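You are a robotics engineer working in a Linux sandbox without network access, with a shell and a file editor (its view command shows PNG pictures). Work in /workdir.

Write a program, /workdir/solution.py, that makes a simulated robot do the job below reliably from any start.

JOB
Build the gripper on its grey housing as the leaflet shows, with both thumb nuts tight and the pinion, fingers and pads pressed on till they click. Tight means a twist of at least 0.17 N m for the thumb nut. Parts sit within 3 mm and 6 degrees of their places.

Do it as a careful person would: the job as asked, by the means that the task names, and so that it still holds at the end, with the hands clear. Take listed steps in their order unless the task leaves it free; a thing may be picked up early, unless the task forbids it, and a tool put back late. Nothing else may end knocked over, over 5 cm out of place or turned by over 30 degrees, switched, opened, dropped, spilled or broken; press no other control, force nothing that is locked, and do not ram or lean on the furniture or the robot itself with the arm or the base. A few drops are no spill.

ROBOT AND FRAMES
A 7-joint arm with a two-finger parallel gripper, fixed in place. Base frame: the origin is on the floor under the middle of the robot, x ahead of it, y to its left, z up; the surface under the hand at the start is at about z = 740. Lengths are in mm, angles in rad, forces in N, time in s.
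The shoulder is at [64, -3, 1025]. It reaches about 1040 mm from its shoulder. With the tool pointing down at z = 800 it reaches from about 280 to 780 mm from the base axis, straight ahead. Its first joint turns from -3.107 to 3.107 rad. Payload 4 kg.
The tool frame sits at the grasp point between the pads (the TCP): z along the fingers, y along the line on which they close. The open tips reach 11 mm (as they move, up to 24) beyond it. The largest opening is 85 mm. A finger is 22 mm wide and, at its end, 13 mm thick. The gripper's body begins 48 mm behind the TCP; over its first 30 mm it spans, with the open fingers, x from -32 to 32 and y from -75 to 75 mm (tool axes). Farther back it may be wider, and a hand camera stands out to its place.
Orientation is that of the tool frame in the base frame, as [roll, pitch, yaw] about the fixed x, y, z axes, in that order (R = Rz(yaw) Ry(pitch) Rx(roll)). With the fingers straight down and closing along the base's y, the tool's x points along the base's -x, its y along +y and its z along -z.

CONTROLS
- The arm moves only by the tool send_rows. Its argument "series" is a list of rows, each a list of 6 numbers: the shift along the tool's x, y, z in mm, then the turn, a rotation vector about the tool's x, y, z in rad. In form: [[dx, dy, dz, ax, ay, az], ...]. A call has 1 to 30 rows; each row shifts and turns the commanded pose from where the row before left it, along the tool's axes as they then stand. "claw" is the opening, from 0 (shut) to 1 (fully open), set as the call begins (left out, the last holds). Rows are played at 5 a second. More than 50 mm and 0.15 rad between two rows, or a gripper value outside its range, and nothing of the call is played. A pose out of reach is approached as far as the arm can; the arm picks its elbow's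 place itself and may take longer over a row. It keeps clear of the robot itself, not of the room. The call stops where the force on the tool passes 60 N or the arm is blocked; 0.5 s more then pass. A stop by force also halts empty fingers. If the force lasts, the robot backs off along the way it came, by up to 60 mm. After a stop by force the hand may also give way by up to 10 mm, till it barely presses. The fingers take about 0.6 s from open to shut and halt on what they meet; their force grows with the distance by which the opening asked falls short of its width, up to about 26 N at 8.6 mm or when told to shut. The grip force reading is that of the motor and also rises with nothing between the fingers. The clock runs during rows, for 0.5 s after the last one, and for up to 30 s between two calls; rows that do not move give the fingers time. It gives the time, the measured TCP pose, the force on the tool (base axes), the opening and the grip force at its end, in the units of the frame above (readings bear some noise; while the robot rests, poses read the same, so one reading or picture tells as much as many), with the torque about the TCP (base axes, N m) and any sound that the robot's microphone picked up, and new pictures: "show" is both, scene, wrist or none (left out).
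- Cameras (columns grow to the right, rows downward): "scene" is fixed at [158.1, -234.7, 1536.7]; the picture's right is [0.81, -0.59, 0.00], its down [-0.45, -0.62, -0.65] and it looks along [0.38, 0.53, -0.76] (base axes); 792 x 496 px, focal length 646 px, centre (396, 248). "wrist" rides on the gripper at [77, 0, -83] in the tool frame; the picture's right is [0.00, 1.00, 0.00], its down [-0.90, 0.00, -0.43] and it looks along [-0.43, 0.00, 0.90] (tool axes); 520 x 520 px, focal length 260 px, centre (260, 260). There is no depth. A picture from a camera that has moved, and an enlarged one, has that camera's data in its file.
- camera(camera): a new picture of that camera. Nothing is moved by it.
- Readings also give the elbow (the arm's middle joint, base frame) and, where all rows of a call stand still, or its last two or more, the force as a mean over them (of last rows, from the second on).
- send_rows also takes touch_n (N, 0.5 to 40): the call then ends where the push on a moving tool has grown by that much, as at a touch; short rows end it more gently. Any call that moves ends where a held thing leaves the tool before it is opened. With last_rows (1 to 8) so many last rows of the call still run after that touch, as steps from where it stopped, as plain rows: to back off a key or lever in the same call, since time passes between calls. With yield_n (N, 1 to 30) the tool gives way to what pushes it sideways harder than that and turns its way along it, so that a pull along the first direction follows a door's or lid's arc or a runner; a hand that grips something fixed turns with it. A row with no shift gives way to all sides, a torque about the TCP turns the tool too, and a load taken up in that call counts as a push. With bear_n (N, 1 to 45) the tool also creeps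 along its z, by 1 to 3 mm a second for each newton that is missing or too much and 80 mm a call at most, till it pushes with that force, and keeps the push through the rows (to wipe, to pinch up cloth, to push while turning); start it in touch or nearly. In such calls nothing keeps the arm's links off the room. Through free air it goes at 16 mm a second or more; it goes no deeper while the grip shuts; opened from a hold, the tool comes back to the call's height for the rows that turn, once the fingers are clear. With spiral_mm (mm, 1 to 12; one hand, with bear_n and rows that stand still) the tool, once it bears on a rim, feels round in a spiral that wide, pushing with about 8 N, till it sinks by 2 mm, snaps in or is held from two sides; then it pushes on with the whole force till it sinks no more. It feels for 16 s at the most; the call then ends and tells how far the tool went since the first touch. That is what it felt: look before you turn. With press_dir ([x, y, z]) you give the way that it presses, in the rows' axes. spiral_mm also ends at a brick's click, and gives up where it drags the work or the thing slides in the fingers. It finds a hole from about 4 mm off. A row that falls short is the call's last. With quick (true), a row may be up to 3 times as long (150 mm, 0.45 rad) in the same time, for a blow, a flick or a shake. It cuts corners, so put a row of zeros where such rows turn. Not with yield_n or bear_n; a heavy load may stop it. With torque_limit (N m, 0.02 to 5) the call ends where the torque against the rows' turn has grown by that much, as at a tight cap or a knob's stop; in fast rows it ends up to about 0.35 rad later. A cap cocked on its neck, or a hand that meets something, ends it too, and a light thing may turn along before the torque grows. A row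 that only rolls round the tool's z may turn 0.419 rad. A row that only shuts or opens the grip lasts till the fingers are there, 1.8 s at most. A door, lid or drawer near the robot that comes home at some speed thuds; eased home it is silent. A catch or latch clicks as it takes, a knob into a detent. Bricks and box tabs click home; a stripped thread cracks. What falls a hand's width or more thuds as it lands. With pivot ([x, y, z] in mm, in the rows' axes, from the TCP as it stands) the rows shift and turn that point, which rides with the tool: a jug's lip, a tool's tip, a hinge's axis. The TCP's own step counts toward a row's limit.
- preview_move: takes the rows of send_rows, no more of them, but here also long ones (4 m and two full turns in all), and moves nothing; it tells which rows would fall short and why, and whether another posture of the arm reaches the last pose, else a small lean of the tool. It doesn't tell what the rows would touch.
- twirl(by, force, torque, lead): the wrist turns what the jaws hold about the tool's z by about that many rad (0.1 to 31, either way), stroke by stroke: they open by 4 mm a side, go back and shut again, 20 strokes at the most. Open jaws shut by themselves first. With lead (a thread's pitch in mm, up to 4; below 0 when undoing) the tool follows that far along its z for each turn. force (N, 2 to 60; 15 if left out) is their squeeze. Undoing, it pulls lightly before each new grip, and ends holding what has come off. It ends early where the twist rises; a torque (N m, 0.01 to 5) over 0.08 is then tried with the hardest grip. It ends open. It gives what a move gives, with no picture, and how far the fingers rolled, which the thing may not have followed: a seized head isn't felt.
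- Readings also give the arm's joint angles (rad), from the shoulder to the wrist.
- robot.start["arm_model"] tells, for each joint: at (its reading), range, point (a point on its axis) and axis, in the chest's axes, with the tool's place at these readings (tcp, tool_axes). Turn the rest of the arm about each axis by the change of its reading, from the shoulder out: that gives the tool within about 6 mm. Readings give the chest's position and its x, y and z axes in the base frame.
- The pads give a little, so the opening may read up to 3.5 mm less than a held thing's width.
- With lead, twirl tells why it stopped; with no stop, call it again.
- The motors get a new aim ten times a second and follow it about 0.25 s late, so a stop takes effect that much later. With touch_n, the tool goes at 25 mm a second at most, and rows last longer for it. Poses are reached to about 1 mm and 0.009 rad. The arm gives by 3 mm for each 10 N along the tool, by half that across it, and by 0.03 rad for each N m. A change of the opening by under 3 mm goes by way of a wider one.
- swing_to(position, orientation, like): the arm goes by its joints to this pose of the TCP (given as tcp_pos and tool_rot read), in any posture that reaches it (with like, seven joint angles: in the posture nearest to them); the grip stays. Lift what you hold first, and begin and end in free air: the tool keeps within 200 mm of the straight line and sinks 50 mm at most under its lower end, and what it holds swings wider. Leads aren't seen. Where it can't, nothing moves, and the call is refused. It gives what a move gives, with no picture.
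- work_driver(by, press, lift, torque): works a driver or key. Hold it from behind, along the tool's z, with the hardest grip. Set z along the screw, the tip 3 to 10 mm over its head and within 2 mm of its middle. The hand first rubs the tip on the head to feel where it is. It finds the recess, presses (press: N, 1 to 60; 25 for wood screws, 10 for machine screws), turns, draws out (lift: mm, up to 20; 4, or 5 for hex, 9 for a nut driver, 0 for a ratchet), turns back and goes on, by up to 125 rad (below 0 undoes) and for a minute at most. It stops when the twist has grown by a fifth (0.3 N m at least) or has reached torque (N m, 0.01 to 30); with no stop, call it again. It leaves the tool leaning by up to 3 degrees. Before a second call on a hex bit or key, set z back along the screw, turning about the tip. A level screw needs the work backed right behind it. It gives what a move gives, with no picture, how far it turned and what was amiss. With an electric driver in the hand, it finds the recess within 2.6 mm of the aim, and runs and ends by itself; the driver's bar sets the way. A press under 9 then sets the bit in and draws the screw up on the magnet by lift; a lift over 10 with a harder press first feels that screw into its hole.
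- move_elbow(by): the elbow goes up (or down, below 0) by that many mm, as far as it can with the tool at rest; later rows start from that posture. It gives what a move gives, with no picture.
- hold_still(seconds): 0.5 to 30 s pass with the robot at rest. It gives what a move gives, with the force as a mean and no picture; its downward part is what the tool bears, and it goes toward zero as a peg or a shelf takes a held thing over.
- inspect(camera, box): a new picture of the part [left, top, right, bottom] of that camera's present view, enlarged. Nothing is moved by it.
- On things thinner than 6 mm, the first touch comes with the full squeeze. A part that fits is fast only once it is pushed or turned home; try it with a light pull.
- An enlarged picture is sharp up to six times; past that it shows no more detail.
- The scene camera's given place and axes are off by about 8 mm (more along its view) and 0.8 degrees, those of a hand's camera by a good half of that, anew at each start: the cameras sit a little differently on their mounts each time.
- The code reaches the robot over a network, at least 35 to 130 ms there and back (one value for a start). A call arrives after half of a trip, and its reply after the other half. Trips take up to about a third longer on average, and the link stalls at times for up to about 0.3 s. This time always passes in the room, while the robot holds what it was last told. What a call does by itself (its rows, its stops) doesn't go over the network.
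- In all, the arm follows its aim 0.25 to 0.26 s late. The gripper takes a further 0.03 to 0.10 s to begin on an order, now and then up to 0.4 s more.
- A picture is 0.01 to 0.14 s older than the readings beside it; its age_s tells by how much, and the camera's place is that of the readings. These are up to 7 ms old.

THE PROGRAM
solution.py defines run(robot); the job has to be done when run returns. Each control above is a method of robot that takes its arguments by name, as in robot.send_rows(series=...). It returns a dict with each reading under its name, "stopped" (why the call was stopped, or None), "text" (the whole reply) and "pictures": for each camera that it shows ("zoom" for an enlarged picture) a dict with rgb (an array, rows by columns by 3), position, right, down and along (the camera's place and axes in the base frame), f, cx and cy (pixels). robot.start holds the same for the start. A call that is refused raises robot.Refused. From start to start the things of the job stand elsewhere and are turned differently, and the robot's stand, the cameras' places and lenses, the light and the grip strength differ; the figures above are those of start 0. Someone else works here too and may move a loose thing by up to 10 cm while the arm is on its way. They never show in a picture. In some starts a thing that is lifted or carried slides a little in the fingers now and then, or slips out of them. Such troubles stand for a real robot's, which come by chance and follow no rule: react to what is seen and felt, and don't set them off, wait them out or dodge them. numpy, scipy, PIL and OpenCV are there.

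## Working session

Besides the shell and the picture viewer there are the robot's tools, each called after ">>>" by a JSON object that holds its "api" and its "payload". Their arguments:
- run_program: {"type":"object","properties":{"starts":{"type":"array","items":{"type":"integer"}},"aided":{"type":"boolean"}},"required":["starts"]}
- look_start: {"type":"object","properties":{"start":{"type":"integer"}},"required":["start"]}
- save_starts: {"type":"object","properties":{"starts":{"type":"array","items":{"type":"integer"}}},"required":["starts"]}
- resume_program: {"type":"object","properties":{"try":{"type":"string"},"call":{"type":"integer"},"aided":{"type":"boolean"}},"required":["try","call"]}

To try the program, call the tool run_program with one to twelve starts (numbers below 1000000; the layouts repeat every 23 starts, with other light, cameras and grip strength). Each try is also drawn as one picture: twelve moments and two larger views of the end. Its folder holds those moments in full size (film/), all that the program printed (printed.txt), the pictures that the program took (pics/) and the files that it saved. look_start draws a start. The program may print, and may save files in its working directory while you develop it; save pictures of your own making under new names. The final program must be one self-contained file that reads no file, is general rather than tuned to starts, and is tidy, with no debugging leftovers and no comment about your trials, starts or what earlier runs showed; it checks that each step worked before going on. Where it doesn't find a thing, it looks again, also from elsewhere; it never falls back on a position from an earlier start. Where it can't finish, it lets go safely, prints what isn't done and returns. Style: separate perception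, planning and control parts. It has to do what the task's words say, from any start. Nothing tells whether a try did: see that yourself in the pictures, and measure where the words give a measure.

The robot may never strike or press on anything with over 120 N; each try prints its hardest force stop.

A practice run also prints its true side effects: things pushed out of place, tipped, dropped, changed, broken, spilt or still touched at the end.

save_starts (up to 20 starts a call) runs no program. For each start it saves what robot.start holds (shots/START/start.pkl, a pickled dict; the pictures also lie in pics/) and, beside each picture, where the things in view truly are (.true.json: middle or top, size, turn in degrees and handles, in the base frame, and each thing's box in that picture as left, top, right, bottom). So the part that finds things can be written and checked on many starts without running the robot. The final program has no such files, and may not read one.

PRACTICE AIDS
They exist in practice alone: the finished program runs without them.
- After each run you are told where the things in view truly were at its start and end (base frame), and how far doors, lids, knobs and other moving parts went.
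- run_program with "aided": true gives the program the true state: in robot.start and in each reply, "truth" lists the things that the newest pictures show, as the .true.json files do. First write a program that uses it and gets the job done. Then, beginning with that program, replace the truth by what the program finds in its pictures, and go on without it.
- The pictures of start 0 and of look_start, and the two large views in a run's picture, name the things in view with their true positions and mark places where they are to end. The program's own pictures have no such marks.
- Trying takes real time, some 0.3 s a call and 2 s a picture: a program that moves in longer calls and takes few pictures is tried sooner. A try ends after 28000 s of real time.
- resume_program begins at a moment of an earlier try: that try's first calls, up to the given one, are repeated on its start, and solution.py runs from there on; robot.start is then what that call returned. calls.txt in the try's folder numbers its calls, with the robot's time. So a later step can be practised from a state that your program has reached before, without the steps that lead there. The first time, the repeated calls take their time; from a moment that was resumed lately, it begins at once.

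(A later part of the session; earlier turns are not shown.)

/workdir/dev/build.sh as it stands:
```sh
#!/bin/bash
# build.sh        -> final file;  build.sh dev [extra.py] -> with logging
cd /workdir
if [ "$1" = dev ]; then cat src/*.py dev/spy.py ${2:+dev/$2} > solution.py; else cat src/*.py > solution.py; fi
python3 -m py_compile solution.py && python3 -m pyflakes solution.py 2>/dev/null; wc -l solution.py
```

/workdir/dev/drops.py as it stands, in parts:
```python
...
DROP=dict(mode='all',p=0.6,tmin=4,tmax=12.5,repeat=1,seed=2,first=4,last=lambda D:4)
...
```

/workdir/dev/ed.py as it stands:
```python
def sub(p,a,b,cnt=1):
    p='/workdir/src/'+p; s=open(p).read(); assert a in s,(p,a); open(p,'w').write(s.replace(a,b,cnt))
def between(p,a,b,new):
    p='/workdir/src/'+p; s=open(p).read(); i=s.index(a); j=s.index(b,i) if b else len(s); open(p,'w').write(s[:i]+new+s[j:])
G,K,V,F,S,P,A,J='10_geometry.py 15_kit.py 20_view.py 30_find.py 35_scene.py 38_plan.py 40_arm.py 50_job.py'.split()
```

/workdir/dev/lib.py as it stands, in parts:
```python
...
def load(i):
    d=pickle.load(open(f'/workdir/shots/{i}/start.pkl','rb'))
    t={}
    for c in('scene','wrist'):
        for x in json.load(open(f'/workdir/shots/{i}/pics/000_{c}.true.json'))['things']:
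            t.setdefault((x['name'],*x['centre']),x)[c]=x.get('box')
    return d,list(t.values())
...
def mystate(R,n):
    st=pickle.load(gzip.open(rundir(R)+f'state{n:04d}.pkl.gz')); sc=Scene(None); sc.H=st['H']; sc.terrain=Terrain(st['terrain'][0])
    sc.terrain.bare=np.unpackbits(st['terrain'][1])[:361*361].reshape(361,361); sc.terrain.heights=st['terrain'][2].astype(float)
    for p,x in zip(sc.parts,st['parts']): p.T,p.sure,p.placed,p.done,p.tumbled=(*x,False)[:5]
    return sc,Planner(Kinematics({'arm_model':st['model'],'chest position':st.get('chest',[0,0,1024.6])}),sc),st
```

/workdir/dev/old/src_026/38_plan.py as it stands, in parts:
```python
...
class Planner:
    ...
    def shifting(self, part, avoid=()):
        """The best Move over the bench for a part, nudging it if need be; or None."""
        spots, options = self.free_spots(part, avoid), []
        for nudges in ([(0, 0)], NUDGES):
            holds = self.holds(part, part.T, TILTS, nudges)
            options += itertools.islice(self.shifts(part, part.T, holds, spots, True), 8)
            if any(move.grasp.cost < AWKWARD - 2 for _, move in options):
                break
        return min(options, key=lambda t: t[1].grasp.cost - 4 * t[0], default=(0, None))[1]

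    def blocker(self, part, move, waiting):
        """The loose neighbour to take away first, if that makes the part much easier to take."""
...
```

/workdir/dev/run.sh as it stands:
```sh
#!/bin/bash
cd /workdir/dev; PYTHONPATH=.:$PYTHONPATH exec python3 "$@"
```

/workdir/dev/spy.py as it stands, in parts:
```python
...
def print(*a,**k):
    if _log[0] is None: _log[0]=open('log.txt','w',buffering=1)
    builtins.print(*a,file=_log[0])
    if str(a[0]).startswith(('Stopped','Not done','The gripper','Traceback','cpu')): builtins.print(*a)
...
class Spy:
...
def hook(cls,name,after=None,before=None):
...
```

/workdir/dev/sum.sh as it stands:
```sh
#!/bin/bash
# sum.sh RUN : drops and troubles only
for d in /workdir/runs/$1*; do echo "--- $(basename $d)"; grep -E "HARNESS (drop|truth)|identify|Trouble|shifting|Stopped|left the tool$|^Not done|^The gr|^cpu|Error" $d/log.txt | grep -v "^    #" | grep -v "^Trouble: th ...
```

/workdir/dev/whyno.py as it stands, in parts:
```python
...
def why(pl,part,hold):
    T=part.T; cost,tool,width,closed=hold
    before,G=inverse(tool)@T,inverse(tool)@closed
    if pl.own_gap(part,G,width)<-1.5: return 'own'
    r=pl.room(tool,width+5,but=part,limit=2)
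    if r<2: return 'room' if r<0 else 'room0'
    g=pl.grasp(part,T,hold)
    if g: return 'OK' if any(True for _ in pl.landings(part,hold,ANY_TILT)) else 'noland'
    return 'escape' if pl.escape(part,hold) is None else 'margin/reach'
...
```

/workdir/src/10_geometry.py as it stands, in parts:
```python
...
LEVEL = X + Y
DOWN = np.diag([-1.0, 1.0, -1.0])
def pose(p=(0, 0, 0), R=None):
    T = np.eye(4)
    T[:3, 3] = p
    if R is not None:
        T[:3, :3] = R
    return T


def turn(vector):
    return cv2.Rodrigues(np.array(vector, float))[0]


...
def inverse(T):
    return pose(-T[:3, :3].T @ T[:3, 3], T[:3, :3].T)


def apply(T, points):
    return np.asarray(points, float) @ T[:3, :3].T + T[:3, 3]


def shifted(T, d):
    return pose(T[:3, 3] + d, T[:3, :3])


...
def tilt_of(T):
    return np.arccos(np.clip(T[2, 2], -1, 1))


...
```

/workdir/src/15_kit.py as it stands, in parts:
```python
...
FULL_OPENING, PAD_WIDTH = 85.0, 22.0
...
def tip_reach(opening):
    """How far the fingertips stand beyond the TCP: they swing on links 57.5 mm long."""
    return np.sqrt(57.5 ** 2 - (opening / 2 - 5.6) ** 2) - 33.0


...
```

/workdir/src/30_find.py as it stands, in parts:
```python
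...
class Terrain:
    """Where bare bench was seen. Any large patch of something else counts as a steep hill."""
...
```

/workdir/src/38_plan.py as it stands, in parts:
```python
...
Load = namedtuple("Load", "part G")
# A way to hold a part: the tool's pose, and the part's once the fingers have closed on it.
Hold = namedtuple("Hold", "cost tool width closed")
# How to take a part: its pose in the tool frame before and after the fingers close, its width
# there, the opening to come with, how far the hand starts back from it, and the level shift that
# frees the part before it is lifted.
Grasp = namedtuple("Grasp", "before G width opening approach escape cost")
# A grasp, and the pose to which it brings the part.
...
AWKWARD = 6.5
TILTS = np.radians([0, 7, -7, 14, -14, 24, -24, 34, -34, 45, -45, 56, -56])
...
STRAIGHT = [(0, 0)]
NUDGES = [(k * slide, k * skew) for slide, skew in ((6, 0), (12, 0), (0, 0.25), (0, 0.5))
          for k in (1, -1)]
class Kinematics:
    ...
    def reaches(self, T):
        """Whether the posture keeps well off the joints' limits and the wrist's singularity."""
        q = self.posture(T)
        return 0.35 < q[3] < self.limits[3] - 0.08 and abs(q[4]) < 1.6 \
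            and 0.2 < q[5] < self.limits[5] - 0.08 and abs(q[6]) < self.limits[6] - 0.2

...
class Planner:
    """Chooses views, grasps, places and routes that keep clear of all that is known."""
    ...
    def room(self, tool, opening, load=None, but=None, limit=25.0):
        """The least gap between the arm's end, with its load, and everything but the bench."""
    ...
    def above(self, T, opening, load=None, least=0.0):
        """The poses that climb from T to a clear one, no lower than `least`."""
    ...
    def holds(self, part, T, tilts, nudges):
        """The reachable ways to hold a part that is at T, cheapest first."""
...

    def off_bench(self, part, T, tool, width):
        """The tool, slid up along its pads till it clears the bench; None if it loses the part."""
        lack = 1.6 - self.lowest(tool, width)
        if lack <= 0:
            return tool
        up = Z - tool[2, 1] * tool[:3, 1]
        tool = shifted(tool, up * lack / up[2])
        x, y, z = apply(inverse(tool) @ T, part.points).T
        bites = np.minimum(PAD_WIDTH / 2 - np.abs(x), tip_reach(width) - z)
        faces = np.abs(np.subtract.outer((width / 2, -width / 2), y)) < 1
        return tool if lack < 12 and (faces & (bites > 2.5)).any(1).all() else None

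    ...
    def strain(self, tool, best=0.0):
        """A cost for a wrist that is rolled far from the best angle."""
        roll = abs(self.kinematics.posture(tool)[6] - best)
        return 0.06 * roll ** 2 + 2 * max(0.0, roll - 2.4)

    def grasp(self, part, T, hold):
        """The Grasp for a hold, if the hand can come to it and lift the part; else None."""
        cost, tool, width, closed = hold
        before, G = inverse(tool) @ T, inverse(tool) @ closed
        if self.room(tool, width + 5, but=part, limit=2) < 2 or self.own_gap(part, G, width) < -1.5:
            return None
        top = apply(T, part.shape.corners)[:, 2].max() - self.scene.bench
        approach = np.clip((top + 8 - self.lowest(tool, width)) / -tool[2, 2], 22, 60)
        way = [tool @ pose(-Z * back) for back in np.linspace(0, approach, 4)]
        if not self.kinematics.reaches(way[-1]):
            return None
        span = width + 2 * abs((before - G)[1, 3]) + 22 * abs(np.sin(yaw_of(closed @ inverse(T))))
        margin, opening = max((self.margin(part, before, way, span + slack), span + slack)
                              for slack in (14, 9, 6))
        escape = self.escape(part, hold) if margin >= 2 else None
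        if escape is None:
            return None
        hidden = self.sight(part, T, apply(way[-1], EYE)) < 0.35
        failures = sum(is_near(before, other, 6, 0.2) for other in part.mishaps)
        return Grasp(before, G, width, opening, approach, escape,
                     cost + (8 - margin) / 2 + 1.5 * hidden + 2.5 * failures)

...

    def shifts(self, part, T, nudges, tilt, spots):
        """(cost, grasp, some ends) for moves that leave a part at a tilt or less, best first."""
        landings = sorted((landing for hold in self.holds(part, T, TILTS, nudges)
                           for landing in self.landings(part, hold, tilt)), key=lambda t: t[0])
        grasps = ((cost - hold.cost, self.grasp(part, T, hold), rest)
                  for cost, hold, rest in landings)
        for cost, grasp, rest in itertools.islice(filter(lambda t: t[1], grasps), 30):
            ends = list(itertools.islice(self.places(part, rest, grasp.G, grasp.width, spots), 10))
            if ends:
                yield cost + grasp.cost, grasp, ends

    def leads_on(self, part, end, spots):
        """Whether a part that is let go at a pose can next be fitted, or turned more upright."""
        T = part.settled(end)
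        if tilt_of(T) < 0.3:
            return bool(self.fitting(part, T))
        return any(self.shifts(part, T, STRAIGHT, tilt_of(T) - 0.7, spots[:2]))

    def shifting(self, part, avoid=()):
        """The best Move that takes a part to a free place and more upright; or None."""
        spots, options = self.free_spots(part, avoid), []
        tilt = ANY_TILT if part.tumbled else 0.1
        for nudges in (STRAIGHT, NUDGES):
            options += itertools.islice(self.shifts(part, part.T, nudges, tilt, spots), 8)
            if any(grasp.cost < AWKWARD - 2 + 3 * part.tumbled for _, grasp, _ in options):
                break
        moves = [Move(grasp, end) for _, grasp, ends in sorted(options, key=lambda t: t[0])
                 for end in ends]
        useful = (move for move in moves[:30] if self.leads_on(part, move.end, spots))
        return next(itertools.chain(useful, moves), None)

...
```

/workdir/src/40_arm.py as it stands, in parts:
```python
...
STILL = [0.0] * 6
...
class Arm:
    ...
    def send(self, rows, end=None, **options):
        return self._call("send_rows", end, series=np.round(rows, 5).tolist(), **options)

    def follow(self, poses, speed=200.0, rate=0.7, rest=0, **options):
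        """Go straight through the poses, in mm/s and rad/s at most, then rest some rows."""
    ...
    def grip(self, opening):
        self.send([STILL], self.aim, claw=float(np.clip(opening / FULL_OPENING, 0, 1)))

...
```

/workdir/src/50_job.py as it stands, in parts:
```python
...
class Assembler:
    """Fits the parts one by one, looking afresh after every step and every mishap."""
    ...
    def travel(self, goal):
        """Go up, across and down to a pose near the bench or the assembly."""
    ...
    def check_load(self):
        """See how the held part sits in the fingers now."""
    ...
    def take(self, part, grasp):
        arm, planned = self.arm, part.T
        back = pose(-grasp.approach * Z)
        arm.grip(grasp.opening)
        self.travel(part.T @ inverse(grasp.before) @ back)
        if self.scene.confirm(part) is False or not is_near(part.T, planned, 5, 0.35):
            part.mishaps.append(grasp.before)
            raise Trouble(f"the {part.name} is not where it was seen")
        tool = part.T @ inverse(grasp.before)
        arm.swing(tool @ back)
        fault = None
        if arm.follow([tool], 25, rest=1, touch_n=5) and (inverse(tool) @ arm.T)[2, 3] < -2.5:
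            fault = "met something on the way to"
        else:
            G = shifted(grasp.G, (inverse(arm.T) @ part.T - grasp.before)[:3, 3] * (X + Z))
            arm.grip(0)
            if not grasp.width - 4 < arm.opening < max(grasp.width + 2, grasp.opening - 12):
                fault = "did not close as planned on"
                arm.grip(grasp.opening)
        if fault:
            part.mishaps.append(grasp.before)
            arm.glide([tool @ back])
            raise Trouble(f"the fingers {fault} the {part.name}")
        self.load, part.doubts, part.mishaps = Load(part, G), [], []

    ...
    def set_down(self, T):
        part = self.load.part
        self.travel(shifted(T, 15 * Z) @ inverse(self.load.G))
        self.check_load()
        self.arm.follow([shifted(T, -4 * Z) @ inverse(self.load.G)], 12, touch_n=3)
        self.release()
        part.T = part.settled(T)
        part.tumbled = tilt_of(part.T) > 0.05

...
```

```bash
cd /workdir; cat > dev/e2.py <<'E'
from ed import *
sub(P,'''# A way to hold a part: the tool's pose, and the part's once the fingers have closed on it.
Hold = namedtuple("Hold", "cost tool width closed")
''','''# A way to hold a part: the tool's pose, and the part's once the fingers have closed on it. In a
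# rough hold the part may turn to any narrower width.
Hold = namedtuple("Hold", "cost tool width closed rough", defaults=[False])
''')
sub(P,'''"before G width opening approach escape cost")''','''"before G width opening approach escape cost rough")''')
sub(P,'''    def off_bench(self, part, T, tool, width):''','''    def pinches(self, part):
        """Rough holds from straight above, on whatever opposite faces or edges stand out."""
        centres = apply(part.T, np.unique([grip.centre for grip in part.grips], axis=0))
        for centre, yaw, depth in itertools.product(centres, np.arange(24) * np.pi / 12, (-2, 3, 8)):
            tips = pose(centre - depth * Z, turn(Z * yaw) @ DOWN)
            points = apply(inverse(tips) @ part.T, part.points)
            points = points[(np.abs(points[:, 0]) < PAD_WIDTH / 2) & (points[:, 2] < 0)]
            low, high = points[:, 1].min(initial=0), points[:, 1].max(initial=0)
            ends = [points[(np.abs(points[:, 1] - y) < 0.8) & (points[:, 2] < -2.5), ::2]
                    for y in (low, high)]
            if not (4 < high - low < 65 and all(map(len, ends))):
                continue
            slant = np.linalg.norm(ends[0][:, None] - ends[1], axis=2).min() / (high - low)
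            tool = tips @ pose((0, (low + high) / 2, -tip_reach(high - low)))
            if slant < 0.5 and self.kinematics.reaches(tool) \\
                    and self.room(tool, (high - low) / 2, but=part, limit=1) >= 1:
                cost = 6 + 8 * slant + np.linalg.norm(centre - part.place) / 15 + self.strain(tool)
                yield Hold(cost, tool, high - low, part.T, True)

    def off_bench(self, part, T, tool, width):''')
sub(P,"        cost, tool, width, closed = hold\n","        cost, tool, width, closed, rough = hold\n")
sub(P,"1.5 * hidden + 2.5 * failures)","1.5 * hidden + 2.5 * failures, rough)")
sub(P,'''    def shifts(self, part, T, nudges, tilt, spots):''','''    def shifts(self, part, T, holds, tilt, spots):''')
sub(P,'''sorted((landing for hold in self.holds(part, T, TILTS, nudges)
                           for landing''','''sorted((landing for hold in holds
                           for landing''')
sub(P,'''        return any(self.shifts(part, T, STRAIGHT, tilt_of(T) - 0.7, spots[:2]))''','''        holds = self.holds(part, T, TILTS, STRAIGHT)
        return any(self.shifts(part, T, holds, tilt_of(T) - 0.7, spots[:2]))''')
sub(P,'''            options += itertools.islice(self.shifts(part, part.T, nudges, tilt, spots), 8)
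            if any(grasp.cost < AWKWARD - 2 + 3 * part.tumbled for _, grasp, _ in options):
                break
''','''            holds = self.holds(part, part.T, TILTS, nudges)
            options += itertools.islice(self.shifts(part, part.T, holds, tilt, spots), 8)
            if any(grasp.cost < AWKWARD - 2 + 3 * part.tumbled for _, grasp, _ in options):
                break
        if part.tumbled and (part.mishaps or not options):
            options += itertools.islice(self.shifts(part, part.T, self.pinches(part), tilt, spots), 8)
''')
sub(J,'''            if not grasp.width - 4 < arm.opening < max(grasp.width + 2, grasp.opening - 12):''','''            least = 2 if grasp.rough else grasp.width - 4
            if not least < arm.opening < max(grasp.width + 2, grasp.opening - 12):''')
sub(J,'''        self.travel(shifted(T, 15 * Z) @ inverse(self.load.G))
        self.check_load()
        self.arm.follow([shifted(T, -4''','''        self.travel(shifted(T, (50 if part.tumbled else 15) * Z) @ inverse(self.load.G))
        self.check_load()
        self.arm.follow([shifted(T, -4''')
sub('/workdir/dev/whyno.py','cost,tool,width,closed=hold','cost,tool,width,closed,_=hold')
E
dev/run.sh e2.py; cat > dev/tp.py <<'E'
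from whyno import *
sc,pl,st=mystate(sys.argv[1],int(sys.argv[2])); part=sc.parts[int(sys.argv[3])]
t=time.time(); hs=list(pl.pinches(part)); print(len(hs),time.time()-t,Counter(why(pl,part,h) for h in hs))
t=time.time(); m=pl.shifting(part); print(time.time()-t, m and (m.grasp[2:],np.round(inverse(m.grasp.G)[:3,3]),np.degrees(tilt_of(m.end))))
E
dev/run.sh tp.py 030_start3 295 7; cat dev/tfall.py
```

```text
from lib import *
def unpack_state(st):
    sc=Scene(None); sc.H=st['H']; sc.terrain=Terrain(st['terrain'][0])
    sc.terrain.bare=np.unpackbits(st['terrain'][1])[:361*361].reshape(361,361); sc.terrain.heights=st['terrain'][2].astype(float)
    for p,x in zip(sc.parts,st['parts']): p.T,p.sure,p.placed,p.done=x[:4]
    return sc,Planner(Kinematics({'arm_model':st['model'],'chest position':st['chest']}),sc)
def mk(r):
    r=dict(r); r['rgb']=cv2.imdecode(r['rgb'],1); return View(r,r['camera'],[(hand_model(round(r['opening']))[0],r['tool'])])
if __name__=='__main__':
  ims=[]
  for f in sys.argv[1:]:
    d=pickle.load(gzip.open(f)); sc,pl=unpack_state(d['state']); part=sc.parts[d['k']]; c=np.array(d['truth']['centre'],float); part.tumbled=True
    for w in d['wide']:
        sc.camera=lambda *a:mk(w); print('  suspects',[np.round(p-c).tolist() for p in sc.suspects(part,mk(w))])
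    if "SUS" in __import__("os").environ: print(f,part.name); continue
    views=[mk(r) for r in d['close']]; views=[views[i] for i in (0,1,2,3)]
    for v in views: v.screens+=sc.screens(sc.known(part))
    part.T=None; seat=part.seat; part.seat=shifted(seat,1000*Z) if 'NOSEAT' in __import__('os').environ else seat
    t=time.time(); ok=sc.identify(part,c+(8,-6,10),views)
    fit=ok and Fit(part.T,[EdgeScan(v,part.shape,part.T,1) for v in views])
    print(f,part.name,ok,f'{time.time()-t:.0f}s',ok and (FS(fit),np.round(part.place-c,1),round(np.degrees(tilt_of(part.T))),d['truth']['tilt'],part.tumbled),flush=True)
    if ok: ims.append(np.hstack([cv2.resize(draw(v,part.shape,part.T),(300,300),interpolation=cv2.INTER_AREA) for v in views]))
  cv2.imwrite('/workdir/pics/a.png',np.vstack(ims)[...,::-1])Traceback (most recent call last):
  File "/workdir/dev/e2.py", line 54, in <module>
    sub('/workdir/dev/whyno.py','cost,tool,width,closed=hold','cost,tool,width,closed,_=hold')
    ~~~^^^^^^^^^^^^^^^^^^^^^^^^^^^^^^^^^^^^^^^^^^^^^^^^^^^^^^^^^^^^^^^^^^^^^^^^^^^^^^^^^^^^^^^
  File "/workdir/dev/ed.py", line 2, in sub
    p='/workdir/src/'+p; s=open(p).read(); assert a in s,(p,a); open(p,'w').write(s.replace(a,b,cnt))
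                           ~~~~^^^
FileNotFoundError: [Errno 2] No such file or directory: '/workdir/src//workdir/dev/whyno.py'
Traceback (most recent call last):
  File "/workdir/dev/tp.py", line 3, in <module>
    t=time.time(); hs=list(pl.pinches(part)); print(len(hs),time.time()-t,Counter(why(pl,part,h) for h in hs))
                                                                          ~~~~~~~^^^^^^^^^^^^^^^^^^^^^^^^^^^^
  File "/workdir/dev/tp.py", line 3, in <genexpr>
    t=time.time(); hs=list(pl.pinches(part)); print(len(hs),time.time()-t,Counter(why(pl,part,h) for h in hs))
                                                                                  ~~~^^^^^^^^^^^
  File "/workdir/dev/whyno.py", line 4, in why
    T=part.T; cost,tool,width,closed=hold
              ^^^^^^^^^^^^^^^^^^^^^^
ValueError: too many values to unpack (expected 4)
```

```bash
cd /workdir; sed -i 's/cost,tool,width,closed=hold/cost,tool,width,closed,_=hold/' dev/whyno.py; dev/run.sh tp.py 030_start3 295 7; sed -n 150,291p src/10_geometry.py
```

```text
14 0.6928441524505615 Counter({'OK': 10, 'own': 4})
6.396200895309448 ((22, np.float64(54.73712337879485), np.float64(60.0), array([0., 0., 0.]), np.float64(8.117194259508793), False), array([23.,  0., 65.]), np.float64(96.76901966005414))

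    def edge_table(self, edge):
        """An edge in the shape's frame, with columns for its bevel and for being a mark."""
        e = edge.reshape(-1, 4, 3) @ self.frame[:3, :3].T
        e[:, 0] += self.frame[:3, 3]
        eased = (edge[:, 11] > -0.5) | (self.z[0] <= 0)
        return np.column_stack([e.reshape(-1, 12), self.bevel * eased, np.zeros(len(e))])

    def hit(self, eye, rays):
        """Where the rays enter the solid (inf if they miss it), and the normal there."""
        slope = self.normals @ rays.T
        room = self.offsets - self.normals @ eye
        t = room[:, None] / np.where(np.abs(slope) < 1e-9, 1e-9, slope)
        entry = np.where(slope <= -1e-9, t, -np.inf)
        near, far = entry.max(0), np.where(slope > -1e-9, t, np.inf).min(0)
        return np.where((near < far) & (near > 0), near, np.inf), self.normals[entry.argmax(0)]


class Cylinder(Solid):
    def __init__(self, x, y, radius, z0, z1, bevel=0.0, frame=None):
        a = np.linspace(0, 2 * np.pi, 24, endpoint=False)
        outline = np.c_[x + radius * np.cos(a), y + radius * np.sin(a)]
        super().__init__(outline, z0, z1, bevel, frame)
        self.centre, self.radius = np.array([x, y, 0.0]), radius

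    def edges(self, step):
        return [self.edge_table(ring(*self.centre[:2], z, self.radius, step, face))
                for z, face in zip(self.z, (-Z, Z))]

    def contours(self, eye, step):
        d, out = (apply(inverse(self.frame), eye) - self.centre)[:2], []
        for sign in (1, -1) if np.hypot(*d) > 1.5 * self.radius else ():
            a = np.arctan2(d[1], d[0]) + sign * np.arccos(self.radius / np.hypot(*d))
            n = np.array([np.cos(a), np.sin(a), 0])
            foot = self.centre + self.radius * n
            out.append(self.edge_table(line(foot + Z * self.z[0], foot + Z * self.z[1], step, n, n)))
        return out


def box(x0, x1, y0, y1, z0, z1, bevel=0.0):
    (x0, x1), (y0, y1) = sorted((x0, x1)), sorted((y0, y1))
    return Solid([(x0, y0), (x1, y0), (x1, y1), (x0, y1)], z0, z1, bevel)


def line(a, b, step, n1=Z, n2=Z):
    a, b = np.array(a, float), np.array(b, float)
    count = max(1, int(np.linalg.norm(b - a) / step))
    points = a + (np.arange(count)[:, None] + 0.5) / count * (b - a)
    return np.hstack([points, np.tile(np.r_[unit(b - a), n1, n2], (count, 1))])


def ring(x, y, z, radius, step, face=Z):
    a = np.linspace(0, 2 * np.pi, max(12, int(6.3 * radius / step)), endpoint=False)
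    n = np.c_[np.cos(a), np.sin(a), 0 * a]
    return np.hstack([n * radius + (x, y, z), np.cross(Z, n), n, np.tile(face, (len(a), 1))])


def cast(solids, eye, rays):
    """Distance to the first solid along each ray, and its normal there."""
    depth, normal = np.full(len(rays), np.inf), np.zeros((len(rays), 3))
    for solid in solids:
        way = solid.middle - eye
        close = np.flatnonzero(way @ way - (rays @ way) ** 2 < solid.reach ** 2)
        if len(close):
            t, n = solid.hit(eye, rays[close])
            nearer = t < depth[close] - 1e-3
            depth[close[nearer]], normal[close[nearer]] = t[nearer], n[nearer]
    return depth, normal


class Shape:
    """A part's model: solids, and marks (rims of holes, borders of labels) on their faces."""

    def __init__(self, solids, marks=(), step=1.5, hidden=()):
        self.solids, self.step = list(solids), step
        self.marks, self.bulk = list(marks), self.solids + list(hidden)
        self.corners = np.vstack([s.corners for s in self.bulk])
        self.low, self.high = self.corners.min(0), self.corners.max(0)
        self.middle = (self.low + self.high) / 2
        self.radius = np.linalg.norm(self.corners - self.middle, axis=1).max()
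        self.mass_centre = np.average([s.middle for s in self.bulk], axis=0,
                                      weights=[s.volume for s in self.bulk])

    def gap(self, T, points, limit):
        """The least distance, up to `limit`, from the points to the shape at pose T."""
        local = apply(inverse(T), points)
        local = local[(np.abs(local - self.middle) < self.high - self.middle + limit).all(1)]
        if not len(local):
            return limit
        return min(limit, *((local @ s.normals.T - s.offsets).max(1).min() for s in self.bulk))

    def set_down(self, down):
        """The pose in which a direction points down and the shape touches z = 0 at the origin."""
        R = turn(turning(down, -Z))
        return pose(-(R @ self.middle) * LEVEL - Z * (self.corners @ R[2]).min(), R)

    def poise(self, down):
        """How high the centre of mass is while a direction points down."""
        return ((self.corners - self.mass_centre) @ down).max()

    def settles(self, side, lean):
        """Whether the shape sinks back on to a stable side if tipped a bit more than by `lean`."""
        path = np.linspace(0, lean + 0.4 * unit(lean), 8)
        return (np.diff([self.poise(turn(v) @ side) for v in path]) > 0).all()

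    def firm_sides(self):
        """The directions that can point down while the shape lies still and doesn't tower."""
        planes = np.unique(ConvexHull(self.corners).equations.round(6), axis=0)
        heights = -(planes[:, :3] @ self.mass_centre + planes[:, 3])
        feet = self.mass_centre + heights[:, None] * planes[:, :3]
        still = (feet @ planes[:, :3].T + planes[:, 3]).max(1) < 1e-3
        return planes[still & (heights < 3 * heights.min()), :3]

    def _fixed_edges(self):
        marks = [np.c_[m, np.zeros(len(m)), np.ones(len(m))] for m in self.marks]
        return np.vstack([e for s in self.solids for e in s.edges(self.step)] + marks)

    def edges(self, eye):
        """All edge points, sharp and as the eye sees the eased edge, with their directions."""
        e = np.vstack([self._fixed_edges]
                      + [e for s in self.solids for e in s.contours(eye, self.step)])
        sharp, along, n1, n2, bevel = e[:, :3], e[:, 3:6], e[:, 6:9], e[:, 9:12], e[:, 12:13]
        ray = unit(sharp - eye)
        across = unit(np.cross(along, ray))
        across *= np.where(((n1 + n2) * across).sum(1) < 0, -1, 1)[:, None]
        facing = np.sort([-(n1 * ray).sum(1), -(n2 * ray).sum(1)], axis=0)
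        crease = facing[0] > 0.25
        grazed = (facing[0] < -0.5) & (np.abs(facing[1]) < 0.15) & (e[:, 13] == 0)
        inner = sharp - bevel * (n1 + n2) / (1 + (n1 * n2).sum(1, keepdims=True))
        eased = inner + bevel * np.where(crease[:, None], unit(n1 + n2), across)
        return sharp[~grazed], eased[~grazed], along[~grazed], across[~grazed], e[~grazed, 13] > 0

    def visible(self, eye, sharp, across, is_mark):
        """Which edge points show as a step in the picture, and which of them as the outline."""
        dist = np.linalg.norm(sharp - eye, axis=1)
        d1, n1 = cast(self.bulk, eye, unit(sharp + 0.25 * across - eye))
        d2, n2 = cast(self.bulk, eye, unit(sharp - 0.25 * across - eye))
        d1, d2 = np.minimum(d1, 1e6), np.minimum(d2, 1e6)
        here = np.abs(np.minimum(d1, d2) - dist) < 1.5
        differs = ((n1 * n2).sum(1) < 0.8) | (np.abs(d1 - d2) > 2.0)
        return here & (differs | is_mark), np.maximum(d1, d2) >= 1e6
```

```bash
cd /workdir; cat > dev/e3.py <<'E'
from ed import *
sub(P,'''        for nudges in (STRAIGHT, NUDGES):
            holds = self.holds(part, part.T, TILTS, nudges)
''','''        for holds in self.ever_rougher_holds(part):
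''')
sub(P,'''        if part.tumbled and (part.mishaps or not options):
            options += itertools.islice(self.shifts(part, part.T, self.pinches(part), tilt, spots), 8)
''','')
sub(P,'''    def off_bench(self, part, T, tool, width):''','''    def ever_rougher_holds(self, part):
        yield self.holds(part, part.T, TILTS, STRAIGHT)
        yield self.holds(part, part.T, TILTS, NUDGES)
        if part.tumbled:
            yield self.pinches(part)

    def off_bench(self, part, T, tool, width):''')
E
dev/run.sh e3.py; dev/run.sh tp.py 030_start3 295 7; grep "^== " runs/030_start3/log.txt | tail -8; head -3 runs/030_start3/calls.txt; grep -n " 10[0-9][0-9]\.\| 9[89][0-9]\." runs/030_start3/calls.txt | head -40 | cut -c1-120
```

```text
14 0.7939558029174805 Counter({'OK': 10, 'own': 4})
9.240890979766846 ((22, np.float64(54.73712337879485), np.float64(60.0), array([0., 0., 0.]), np.float64(8.117194259508793), False), array([23.,  0., 65.]), np.float64(96.76901966005414))
== blue finger (call 276, t=978, cpu 88)
== blue finger (call 294, t=1039, cpu 104)
== blue finger (call 295, t=1054, cpu 106)
== blue finger (call 309, t=1101, cpu 112)
== blue finger (call 310, t=1107, cpu 113)
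== blue finger (call 324, t=1154, cpu 120)
== blue finger (call 325, t=1161, cpu 121)
== blue finger (call 339, t=1208, cpu 128)
1 4.5 s send_rows
2 12.9 s swing_to
3 13.0 s camera
279:279 982.3 s swing_to
280:280 982.3 s inspect
281:281 992.1 s swing_to
282:282 992.2 s inspect
283:283 998.2 s swing_to
284:284 998.3 s camera
285:285 1003.8 s swing_to
286:286 1003.9 s camera
287:287 1013.8 s swing_to
288:288 1013.9 s camera
289:289 1019.5 s swing_to
290:290 1019.5 s inspect
291:291 1020.7 s swing_to
292:292 1020.8 s inspect
293:293 1027.0 s swing_to
294:294 1027.0 s inspect
295:295 1038.7 s swing_to
296:296 1039.0 s inspect
297:297 1053.6 s send_rows
298:298 1059.9 s swing_to
299:299 1060.1 s camera
300:300 1065.7 s swing_to
301:301 1065.7 s camera
302:302 1075.6 s swing_to
303:303 1075.7 s camera
304:304 1081.3 s swing_to
305:305 1081.3 s inspect
306:306 1083.0 s swing_to
307:307 1083.0 s inspect
308:308 1089.3 s swing_to
309:309 1089.4 s inspect
```

```bash
cd /workdir; cat > dev/resume.py <<'E'

# ---- harness: go on from a saved state ----
STATE='/workdir/runs/030_start3/state0294.pkl.gz'; STOP_AFTER=7
def _restore(s):
    st=pickle.load(gzip.open(STATE)); sc=s.scene; sc.H=st['H']; sc.terrain=Terrain(st['terrain'][0])
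    sc.terrain.bare=np.unpackbits(st['terrain'][1])[:361*361].reshape(361,361); sc.terrain.heights=st['terrain'][2].astype(float)
    for p,x in zip(sc.parts,st['parts']): p.T,p.sure,p.placed,p.done,p.tumbled=x
    s.arm.mount=st['mount']; s.arm.aim=st['aim']
Assembler.find_housing=_restore; Assembler.survey=lambda s:None; Planner.hemmed_in=lambda s:[]
_finish=Assembler.finish
def _fin(s,part):
    if not part.done: _finish(s,part)
    if part.done and s.scene.parts.index(part)>=STOP_AFTER: raise Collected
Assembler.finish=_fin
def _wrap(r):
    st=pickle.load(gzip.open(STATE)); w=Spy(r); w.start=dict(r.start); w.start.setdefault('arm_model',st['model']); w.start['arm_model']=st['model']; w.start['chest position']=st['chest']
    w.start['pictures']={'wrist':r.camera(camera='wrist')['pictures']['wrist']}
    if 'tcp_pos' not in w.start: w.start.update({k:v for k,v in r.hold_still(seconds=.5).items() if k!='pictures'})
    return w
E
dev/build.sh dev resume.py
```

```text
2446 solution.py
```

>>> {"api": "resume_program", "payload": {"try": "030_start3", "call": 295, "aided": true}}

```text
start 3: the program ran to its end; ended at 995 s after 51 calls; force stops 0; side effects: none; picture: runs/031_start3/film.png
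truly, at the start (base frame, mm): servo middle [423.0, 500.0, 764.0], turned 45.0 degrees; slotted cover middle [632.0, 248.0, 744.0], turned -92.0 degrees; toothed rack middle [661.0, 417.0, 757.0], turned 26.0 degrees; toothed rack middle [459.0, 99.0, 757.0], turned -44.0 degrees; pinion middle [527.0, 494.0, 749.0], turned 90.0 degrees; gripper finger middle [589.0, 590.0, 783.0], turned 88.0 degrees; rubber pad middle [700.0, 212.0, 752.0], turned 3.0 degrees; thumb nut middle [641.0, 100.0, 747.0], turned -14.0 degrees; gripper finger middle [513.0, 414.0, 783.0], turned 109.0 degrees; sensor pad middle [545.0, 124.0, 752.0], turned 159.0 degrees; thumb nut middle [392.0, 244.0, 747.0], turned 14.0 degrees
truly, at the end (base frame, mm): servo middle [429.0, 526.0, 764.0], turned 16.0 degrees; slotted cover middle [522.0, 270.0, 819.0], turned -90.0 degrees; toothed rack middle [511.0, 269.0, 821.0], turned -90.0 degrees; pinion middle [522.0, 270.0, 789.0], turned 60.0 degrees; gripper finger middle [589.0, 590.0, 783.0], turned 88.0 degrees; rubber pad middle [700.0, 212.0, 752.0], turned 3.0 degrees; thumb nut middle [522.0, 190.0, 830.0], turned 50.0 degrees; gripper finger middle [522.0, 232.0, 867.0], turned 90.0 degrees; sensor pad middle [545.0, 124.0, 752.0], turned 159.0 degrees; thumb nut middle [326.0, 320.0, 747.0], turned 160.0 degrees; leaflet middle [862.0, 301.0, 873.0], turned -89.0 degrees
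Not done: red finger, sensor pad, rubber pad
cpu 44
```

```bash
cd /workdir; cat >> dev/drops.py <<'E'
# drops straight over the assembly
DROP.update(p=0,target=lambda D:-1,seed=5,over=0.5,first=2)
_over={}
def _drop_over(s,part,seat):
    D=s.robot.r; k=s.scene.parts.index(part)
    if k in _over or k<DROP['first']: return
    _over[k]=1
    if D.rng.random()>DROP['over']: return
    d=s.scene.H[:3,:3]@np.array([D.rng.uniform(-95,95),D.rng.uniform(-45,45),0])
    T=shifted(seat,(s.scene.H[:3,3]+d-apply(seat,part.shape.middle))*LEVEL)@inverse(s.load.G)
    s.travel(s.planner.above(T,s.arm.opening,s.load)[-1]); D.at=D.t; s.arm.send([STILL]*2,s.arm.aim)
hook(Assembler,'line_up',before=_drop_over)
E
dev/build.sh dev drops.py
```

```text
2485 solution.py
```

>>> {"api": "run_program", "payload": {"starts": [4,8,10,12], "aided": true}}

```text
start 4: the program ran to its end; ended at 2043 s after 573 calls; force stops 0; side effects: none; picture: runs/032_start4/film.png
truly, at the start (base frame, mm): servo middle [640.0, 454.0, 764.0], turned 146.0 degrees; slotted cover middle [646.0, 253.0, 744.0], turned 104.0 degrees; toothed rack middle [476.0, 179.0, 757.0], turned -30.0 degrees; toothed rack middle [695.0, -214.0, 757.0], turned -53.0 degrees; pinion middle [498.0, 330.0, 749.0], turned 2.0 degrees; gripper finger middle [456.0, 276.0, 783.0], turned 28.0 degrees; rubber pad middle [758.0, 209.0, 752.0], turned 179.0 degrees; thumb nut middle [402.0, 74.0, 747.0], turned 111.0 degrees; gripper finger middle [724.0, -4.0, 783.0], turned 166.0 degrees; sensor pad middle [456.0, -3.0, 752.0], turned 13.0 degrees; thumb nut middle [554.0, -48.0, 747.0], turned 166.0 degrees
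truly, at the end (base frame, mm): slotted cover middle [572.0, 120.0, 819.0], turned 90.0 degrees; gripper finger middle [456.0, 276.0, 783.0], turned 28.0 degrees; thumb nut middle [572.0, 200.0, 830.0], turned -26.0 degrees; gripper finger middle [545.0, 44.0, 866.0], turned 90.0 degrees; sensor pad middle [456.0, -3.0, 752.0], turned 13.0 degrees
Stopped: the blue finger was not found.
Not done: blue finger, red finger, sensor pad, rubber pad
cpu 517

start 8: the program ran to its end; ended at 3163 s after 865 calls; force stops 0; side effects: grip pad blue is still touched; picture: runs/032_start8/film.png
truly, at the start (base frame, mm): servo middle [467.0, 304.0, 764.0], turned 132.0 degrees; slotted cover middle [608.0, 183.0, 744.0], turned 91.0 degrees; toothed rack middle [414.0, 427.0, 757.0], turned -106.0 degrees; toothed rack middle [651.0, -137.0, 757.0], turned -97.0 degrees; pinion middle [551.0, 333.0, 749.0], turned 124.0 degrees; gripper finger middle [667.0, 344.0, 783.0], turned 78.0 degrees; rubber pad middle [490.0, 353.0, 752.0], turned -85.0 degrees; thumb nut middle [501.0, -179.0, 747.0], turned 101.0 degrees; gripper finger middle [447.0, 209.0, 783.0], turned -134.0 degrees; sensor pad middle [419.0, 31.0, 752.0], turned 103.0 degrees; thumb nut middle [585.0, -9.0, 747.0], turned -87.0 degrees
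truly, at the end (base frame, mm): slotted cover middle [522.0, 170.0, 819.0], turned 90.0 degrees; toothed rack middle [511.0, 171.0, 821.0], turned -90.0 degrees; toothed rack middle [532.0, 170.0, 821.0], turned 90.0 degrees; pinion middle [522.0, 170.0, 816.0], turned 64.0 degrees; gripper finger middle [522.0, 209.0, 867.0], turned 90.0 degrees; rubber pad middle [490.0, 353.0, 752.0], turned -85.0 degrees; thumb nut middle [522.0, 250.0, 830.0], turned 3.0 degrees; gripper finger middle [522.0, 132.0, 867.0], turned -90.0 degrees; sensor pad middle [171.0, 81.0, 746.0], turned 90.0 degrees; thumb nut middle [522.0, 90.0, 830.0], turned -37.0 degrees
Stopped: the sensor pad was not found.
Not done: sensor pad, rubber pad
cpu 814

start 10: the program ran to its end; ended at 919 s after 272 calls; force stops 0; side effects: none; picture: runs/032_start10/film.png
truly, at the start (base frame, mm): servo middle [518.0, 65.0, 764.0], turned 68.0 degrees; slotted cover middle [628.0, 217.0, 744.0], turned -89.0 degrees; toothed rack middle [473.0, 388.0, 757.0], turned 105.0 degrees; toothed rack middle [417.0, 239.0, 757.0], turned 130.0 degrees; pinion middle [522.0, 486.0, 749.0], turned 21.0 degrees; gripper finger middle [592.0, 412.0, 783.0], turned 65.0 degrees; rubber pad middle [654.0, 370.0, 752.0], turned -174.0 degrees; thumb nut middle [383.0, 107.0, 747.0], turned 156.0 degrees; gripper finger middle [322.0, 70.0, 783.0], turned -38.0 degrees; sensor pad middle [700.0, 240.0, 752.0], turned -14.0 degrees; thumb nut middle [470.0, -34.0, 747.0], turned -138.0 degrees
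truly, at the end (base frame, mm): servo middle [522.0, 230.0, 790.0], turned -89.0 degrees; slotted cover middle [628.0, 217.0, 744.0], turned -89.0 degrees; toothed rack middle [517.0, 231.0, 801.0], turned -161.0 degrees; toothed rack middle [533.0, 220.0, 821.0], turned 90.0 degrees; pinion middle [522.0, 220.0, 816.0], turned -12.0 degrees; gripper finger middle [592.0, 412.0, 783.0], turned 65.0 degrees; rubber pad middle [654.0, 370.0, 752.0], turned -174.0 degrees; thumb nut middle [383.0, 107.0, 747.0], turned 156.0 degrees; gripper finger middle [322.0, 70.0, 783.0], turned -38.0 degrees; sensor pad middle [700.0, 240.0, 752.0], turned -14.0 degrees; thumb nut middle [470.0, -34.0, 747.0], turned -138.0 degrees
Stopped: the red rack was not found.
Not done: red rack, cover, thumb nut at the blue end, thumb nut at the red end, blue finger, red finger, sensor pad, rubber pad
cpu 439

start 12: the simulator could not run this start; take another
```

```bash
cd /workdir; dev/sum.sh 032 170 30
```

```text
--- 032_start10
  drop at [485.7, 167.5, 901.9]
  identify blue rack True at [392, 282, 757] 4 n=20 33s 0.74/0.79/0.86 ([395.4, 290.8, 757.6], -8, 0, False) d025_ident_blue_rack
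  truth [([473, 388, 757], 105, 0, [-168, -49, 16]), ([396, 291, 757], -8, 0, [-71, -126, 16])]
  drop at [518, 271.3, 902.8]
  identify red rack False at [527, 241, 802] 4 n=36 65s 0.38/0.43/0.43 False d033_ident_red_rack
  truth [([517, 231, 801], -161, 90, [-11, -5, 60]), ([533, 220, 821], 90, 0, [0, 11, 80])]
  identify red rack False at [522, 276, 815] 4 n=34 69s 0.15/0.12/0.42 False d034_ident_red_rack
  truth [([517, 231, 801], -161, 90, [-11, -5, 60]), ([533, 220, 821], 90, 0, [0, 11, 80])]
  identify red rack False at [522, 164, 815] 4 n=34 65s 0.15/0.13/0.40 False d035_ident_red_rack
  truth [([517, 231, 801], -161, 90, [-11, -5, 60]), ([533, 220, 821], 90, 0, [0, 11, 80])]
  identify red rack False at [485, 226, 774] 4 n=38 50s 0.30/0.71/0.26 False d036_ident_red_rack
  truth [([517, 231, 801], -161, 90, [-11, -5, 60]), ([533, 220, 821], 90, 0, [0, 11, 80])]
  identify red rack False at [649, 702, 757] 4 n=42 61s 0.43/0.45/0.87 False d037_ident_red_rack
  truth [([517, 231, 801], -161, 90, [-11, -5, 60]), ([533, 220, 821], 90, 0, [0, 11, 80])]
Stopped: the red rack was not found.
Not done: red rack, cover, nut blue end, thumb nut at the red end, blue finger, red finger, sensor pad, rubber pad
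cpu 439
--- 032_start12
  shifting servo 3.3s (39.8, 54, 1, 'tilt', 0, 0, 'esc', [0, 0, 0], 'let', 0, [292, -403, 740])
  shifting nut blue end 11.0s (24.6, 39, 2.15, 'tilt', 14, 14, 'esc', [0, 0, 0], 'let', 0, [540, -97, 740])
  shifting blue rack 2.9s (12, 26, 1.14, 'tilt', 24, 24, 'esc', [0, 0, 0], 'let', 0, [223, -496, 740])
Trouble: the blue rack is not where it was seen.
  shifting blue rack 3.0s (12, 26, 1.35, 'tilt', 24, 24, 'esc', [0, 0, 0], 'let', 0, [154, -461, 740])
  identify blue rack True at [252, -517, 758] 4 n=45 59s 0.68/0.76/0.90 ([267.6, -504.4, 757.5], 55, 0, False) d037_ident_blue_rack
  truth [([710, -290, 757], 57, 0, [-127, 135, 17]), ([267, -504, 757], 55, 0, [338, -26, 17])]
  drop at [538.6, -287.2, 889.9]
  identify blue rack True at [580, -397, 759] 4 n=44 72s 0.71/0.73/0.86 ([595.3, -406.8, 765.7], -53, 10, True) d040_ident_blue_rack
  truth [([710, -290, 757], 57, 0, [-127, 135, 17]), ([595, -407, 765], -53, 10, [37, 137, 25])]
Trouble: the red rack has slid too far in the fingers.
  identify red rack True at [687, -142, 757] 4 n=11 6s 0.77/0.78/0.88 ([687.5, -126.3, 757.5], 68, 0, False) d050_ident_red_rack
  truth [([687, -126, 757], 68, 0, [-226, 3, 17]), ([533, -291, 821], 45, 0, [-1, 11, 81])]
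  identify red rack True at [652, -139, 757] 4 n=27 31s 0.76/0.82/0.88 ([655, -123.7, 750.8], 40, 91, True) d053_ident_red_rack
  truth [([655, -124, 750], 40, 90, [-205, -21, 10]), ([533, -291, 821], 45, 0, [-1, 11, 81])]
  shifting red rack 3.3s (12, 26, 4.41, 'tilt', 16, 55, 'esc', [0, 0, 0], 'let', 29, [513, 65, 744])
  drop at [510.7, -260.8, 884.7]
  identify cover True at [487, -251, 744] 4 n=21 14s 0.91/0.88/0.87 ([478.8, -218.7, 748], -133, 7, True) d063_ident_cover
  truth [([478, -219, 747], 47, 7, [-13, -79, 7])]
  shifting cover 23.6s (19.5, 37, 6.73, 'tilt', 9, 7, 'esc', [0, 0, 0], 'let', 0, [569, 78, 740])
  shifting cover 18.2s (19.5, 37, 6.73, 'tilt', 9, 7, 'esc', [0, 0, 0], 'let', 0, [500, -21, 740])
  drop at [557, -310.2, 886.3]
  identify nut blue end True at [614, -378, 747] 4 n=15 5s 0.87/0.88/0.99 ([614.5, -377.9, 748], 129, 178, True) d072_ident_thumb_nut_a
  truth [([614, -378, 747], -153, 180, [3, 130, 7]), ([293, -197, 747], -151, 0, [103, -225, 7])]
  shifting nut blue end 12.5s (24.6, 39, 2.44, 'tilt', 34, 55, 'esc', [0, 0, 0], 'let', 90, [543, -90, 753])
  shifting nut blue end 6.3s (24.6, 39, 0.53, 'tilt', 0, 47, 'esc', [0, 0, 0], 'let', 43, [539, -92, 746])
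  identify nut blue end True at [498, -82, 747] 4 n=31 9s 0.91/0.91/0.94 ([499, -81.7, 753.1], 165, 89, True) d077_ident_thumb_nut_a
  truth [([499, -82, 752], -21, 90, [-124, -161, 12]), ([293, -197, 747], -151, 0, [103, -225, 7])]
  shifting nut blue end 6.6s (24.6, 39, 0.53, 'tilt', 0, 46, 'esc', [0, 0, 0], 'let', 43, [545, -94, 746])
  identify nut blue end False at [517, -86, 743] 4 n=21 9s 0.00/0.00/0.63 False d079_ident_thumb_nut_a
--- 032_start4
  shifting servo 3.2s (19.8, 34, 0.61, 'tilt', 14, 14, 'esc', [0, 0, 0], 'let', 0, [372, 378, 740])
  drop at [524.9, 76.2, 890.2]
  identify blue rack True at [506, 117, 757] 4 n=45 67s 0.69/0.70/0.96 ([504.2, 130.1, 775.6], 30, 25, True) d031_ident_blue_rack
  truth [([476, 179, 757], -30, 0, [-59, -96, 17]), ([504, 130, 775], 30, 24, [-10, -68, 35])]
  shifting blue rack 4.3s (12, 21, 3.15, 'tilt', 27, 20, 'esc', [-5, -3, 0], 'let', 0, [372, 359, 740])
  drop at [584.5, 134.3, 901.7]
  identify red rack True at [563, 129, 789] 4 n=41 73s 0.67/0.77/0.95 ([549.5, 114.3, 804.4], -123, 40, True) d042_ident_red_rack
  truth [([550, 114, 804], -123, 41, [6, -22, 64]), ([583, 120, 821], 90, 0, [0, 11, 81])]
  shifting red rack 4.3s (15, 29, 3.76, 'tilt', 9, 40, 'esc', [-3, 5, 0], 'let', 0, [469, -204, 740])
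  drop at [594.2, 28.6, 884.9]
  identify nut blue end True at [594, 29, 829] 4 n=13 5s 0.93/0.93/1.00 ([594.3, 28.6, 830.1], 0, 0, True) d055_ident_thumb_nut_a
  truth [([402, 74, 747], 111, 0, [46, -170, 7]), ([594, 29, 830], -131, 0, [91, 22, 90])]
  drop at [582.8, 80.7, 884.6]
  identify nut red end True at [593, 90, 829] 4 n=27 10s 0.96/0.99/0.89 ([593, 90.3, 835.1], 81, 90, True) d061_ident_thumb_nut_a
  truth [([593, 90, 834], 89, 90, [30, 21, 94]), ([572, 40, 830], -84, 0, [80, 0, 90])]
  shifting nut red end 7.5s (24.6, 39, 2.89, 'tilt', 24, 52, 'esc', [0, 0, 0], 'let', 14, [571, -63, 742])
  drop at [544.5, 44.2, 947.8]
  identify blue finger False at [534, 48, 786] 4 n=37 31s 0.34/0.32/0.36 False d072_ident_blue_finger
  truth [([456, 276, 783], 28, 0, [-156, -116, 43]), ([545, 44, 866], 90, 0, [76, -27, 126])]
  identify blue finger False at [544, 45, 813] 4 n=34 29s 0.22/0.17/0.40 False d073_ident_blue_finger
  truth [([456, 276, 783], 28, 0, [-156, -116, 43]), ([545, 44, 866], 90, 0, [76, -27, 126])]
  identify blue finger False at [572, 74, 814] 4 n=38 33s 0.26/0.30/0.11 False d074_ident_blue_finger
  truth [([456, 276, 783], 28, 0, [-156, -116, 43]), ([545, 44, 866], 90, 0, [76, -27, 126])]
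  identify blue finger False at [572, 166, 814] 4 n=36 34s 0.31/0.57/0.15 False d075_ident_blue_finger
  truth [([456, 276, 783], 28, 0, [-156, -116, 43]), ([545, 44, 866], 90, 0, [76, -27, 126])]
  identify blue finger False at [506, -17, 751] 4 n=35 26s 0.54/0.61/0.08 False d076_ident_blue_finger
  truth [([456, 276, 783], 28, 0, [-156, -116, 43]), ([545, 44, 866], 90, 0, [76, -27, 126])]
  identify blue finger False at [520, 45, 751] 4 n=33 32s 0.23/0.20/0.26 False d077_ident_blue_finger
  truth [([456, 276, 783], 28, 0, [-156, -116, 43]), ([545, 44, 866], 90, 0, [76, -27, 126])]
  identify blue finger False at [574, 711, 751] 4 n=40 35s 0.29/0.28/0.96 False d078_ident_blue_finger
--- 032_start8
  shifting cover 10.1s (19.5, 26, 4.84, 'tilt', 0, 0, 'esc', [0, 0, 0], 'let', 0, [668, 94, 741])
Trouble: a move did not get through (stopped in row 1: the force on the tool changed by as much as was asked; the commanded pose now lies on the row's line, as far along 
Trouble: a move did not get through (stopped in row 2: the force on the tool changed by as much as was asked; the commanded pose now lies on the row's line, as far along 
  identify servo True at [280, 436, 754] 4 n=15 5s 0.88/0.90/0.98 ([279.9, 438.6, 765.2], -113, 0, False) d021_ident_servo
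  truth [([280, 439, 764], -113, 0, [-269, -242, 23])]
Trouble: the pinion is not where it was seen.
  drop at [520.5, 98.2, 885.8]
  identify nut red end False at [520, 99, 748] 4 n=43 10s 0.74/0.72/0.15 False d051_ident_thumb_nut_a
  truth [([520, 98, 843], -147, 0, [72, -2, 102]), ([522, 90, 830], -37, 0, [80, 0, 89])]
  identify nut red end False at [531, 177, 831] 4 n=99 40s 0.65/0.26/0.72 False d052_ident_thumb_nut_a
  truth [([520, 98, 843], -147, 0, [72, -2, 102]), ([522, 90, 830], -37, 0, [80, 0, 89])]
  identify nut red end False at [517, 122, 811] 4 n=54 14s 0.89/1.00/0.15 False d053_ident_thumb_nut_a
  truth [([520, 98, 843], -147, 0, [72, -2, 102]), ([522, 90, 830], -37, 0, [80, 0, 89])]
  identify nut red end False at [505, 144, 830] 4 n=79 32s 0.61/0.29/0.70 False d054_ident_thumb_nut_a
  truth [([520, 98, 843], -147, 0, [72, -2, 102]), ([522, 90, 830], -37, 0, [80, 0, 89])]
  identify nut red end False at [522, 170, 815] 4 n=82 34s 0.53/0.49/0.50 False d055_ident_thumb_nut_a
  truth [([520, 98, 843], -147, 0, [72, -2, 102]), ([522, 90, 830], -37, 0, [80, 0, 89])]
  identify nut red end False at [522, 226, 815] 4 n=65 26s 0.53/0.61/0.30 False d056_ident_thumb_nut_a
  truth [([520, 98, 843], -147, 0, [72, -2, 102]), ([522, 90, 830], -37, 0, [80, 0, 89])]
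  identify nut red end False at [504, 218, 830] 4 n=63 26s 0.41/0.51/0.40 False d057_ident_thumb_nut_a
  truth [([520, 98, 843], -147, 0, [72, -2, 102]), ([522, 90, 830], -37, 0, [80, 0, 89])]
  identify nut red end True at [513, 107, 831] 4 n=12 5s 0.92/0.92/1.00 ([520.2, 98.2, 844.3], -1, 1, True) d058_ident_thumb_nut_a
  truth [([520, 98, 843], -147, 0, [72, -2, 102]), ([522, 90, 830], -37, 0, [80, 0, 89])]
  drop at [547.8, 83.6, 948.2]
  identify blue finger False at [546, 86, 834] 4 n=36 31s 0.26/0.28/0.53 False d066_ident_blue_finger
  truth [([667, 344, 783], 78, 0, [-174, 145, 42]), ([548, 84, 866], -90, 0, [86, 26, 125])]
  identify blue finger False at [548, 84, 784] 4 n=45 30s 0.41/0.33/0.12 False d067_ident_blue_finger
  truth [([667, 344, 783], 78, 0, [-174, 145, 42]), ([491, -84, 748], -1, 97, [254, -31, 7])]
  identify blue finger False at [552, 46, 751] 4 n=41 32s 0.45/0.54/0.15 False d068_ident_blue_finger
  truth [([667, 344, 783], 78, 0, [-174, 145, 42]), ([491, -84, 748], -1, 97, [254, -31, 7])]
```

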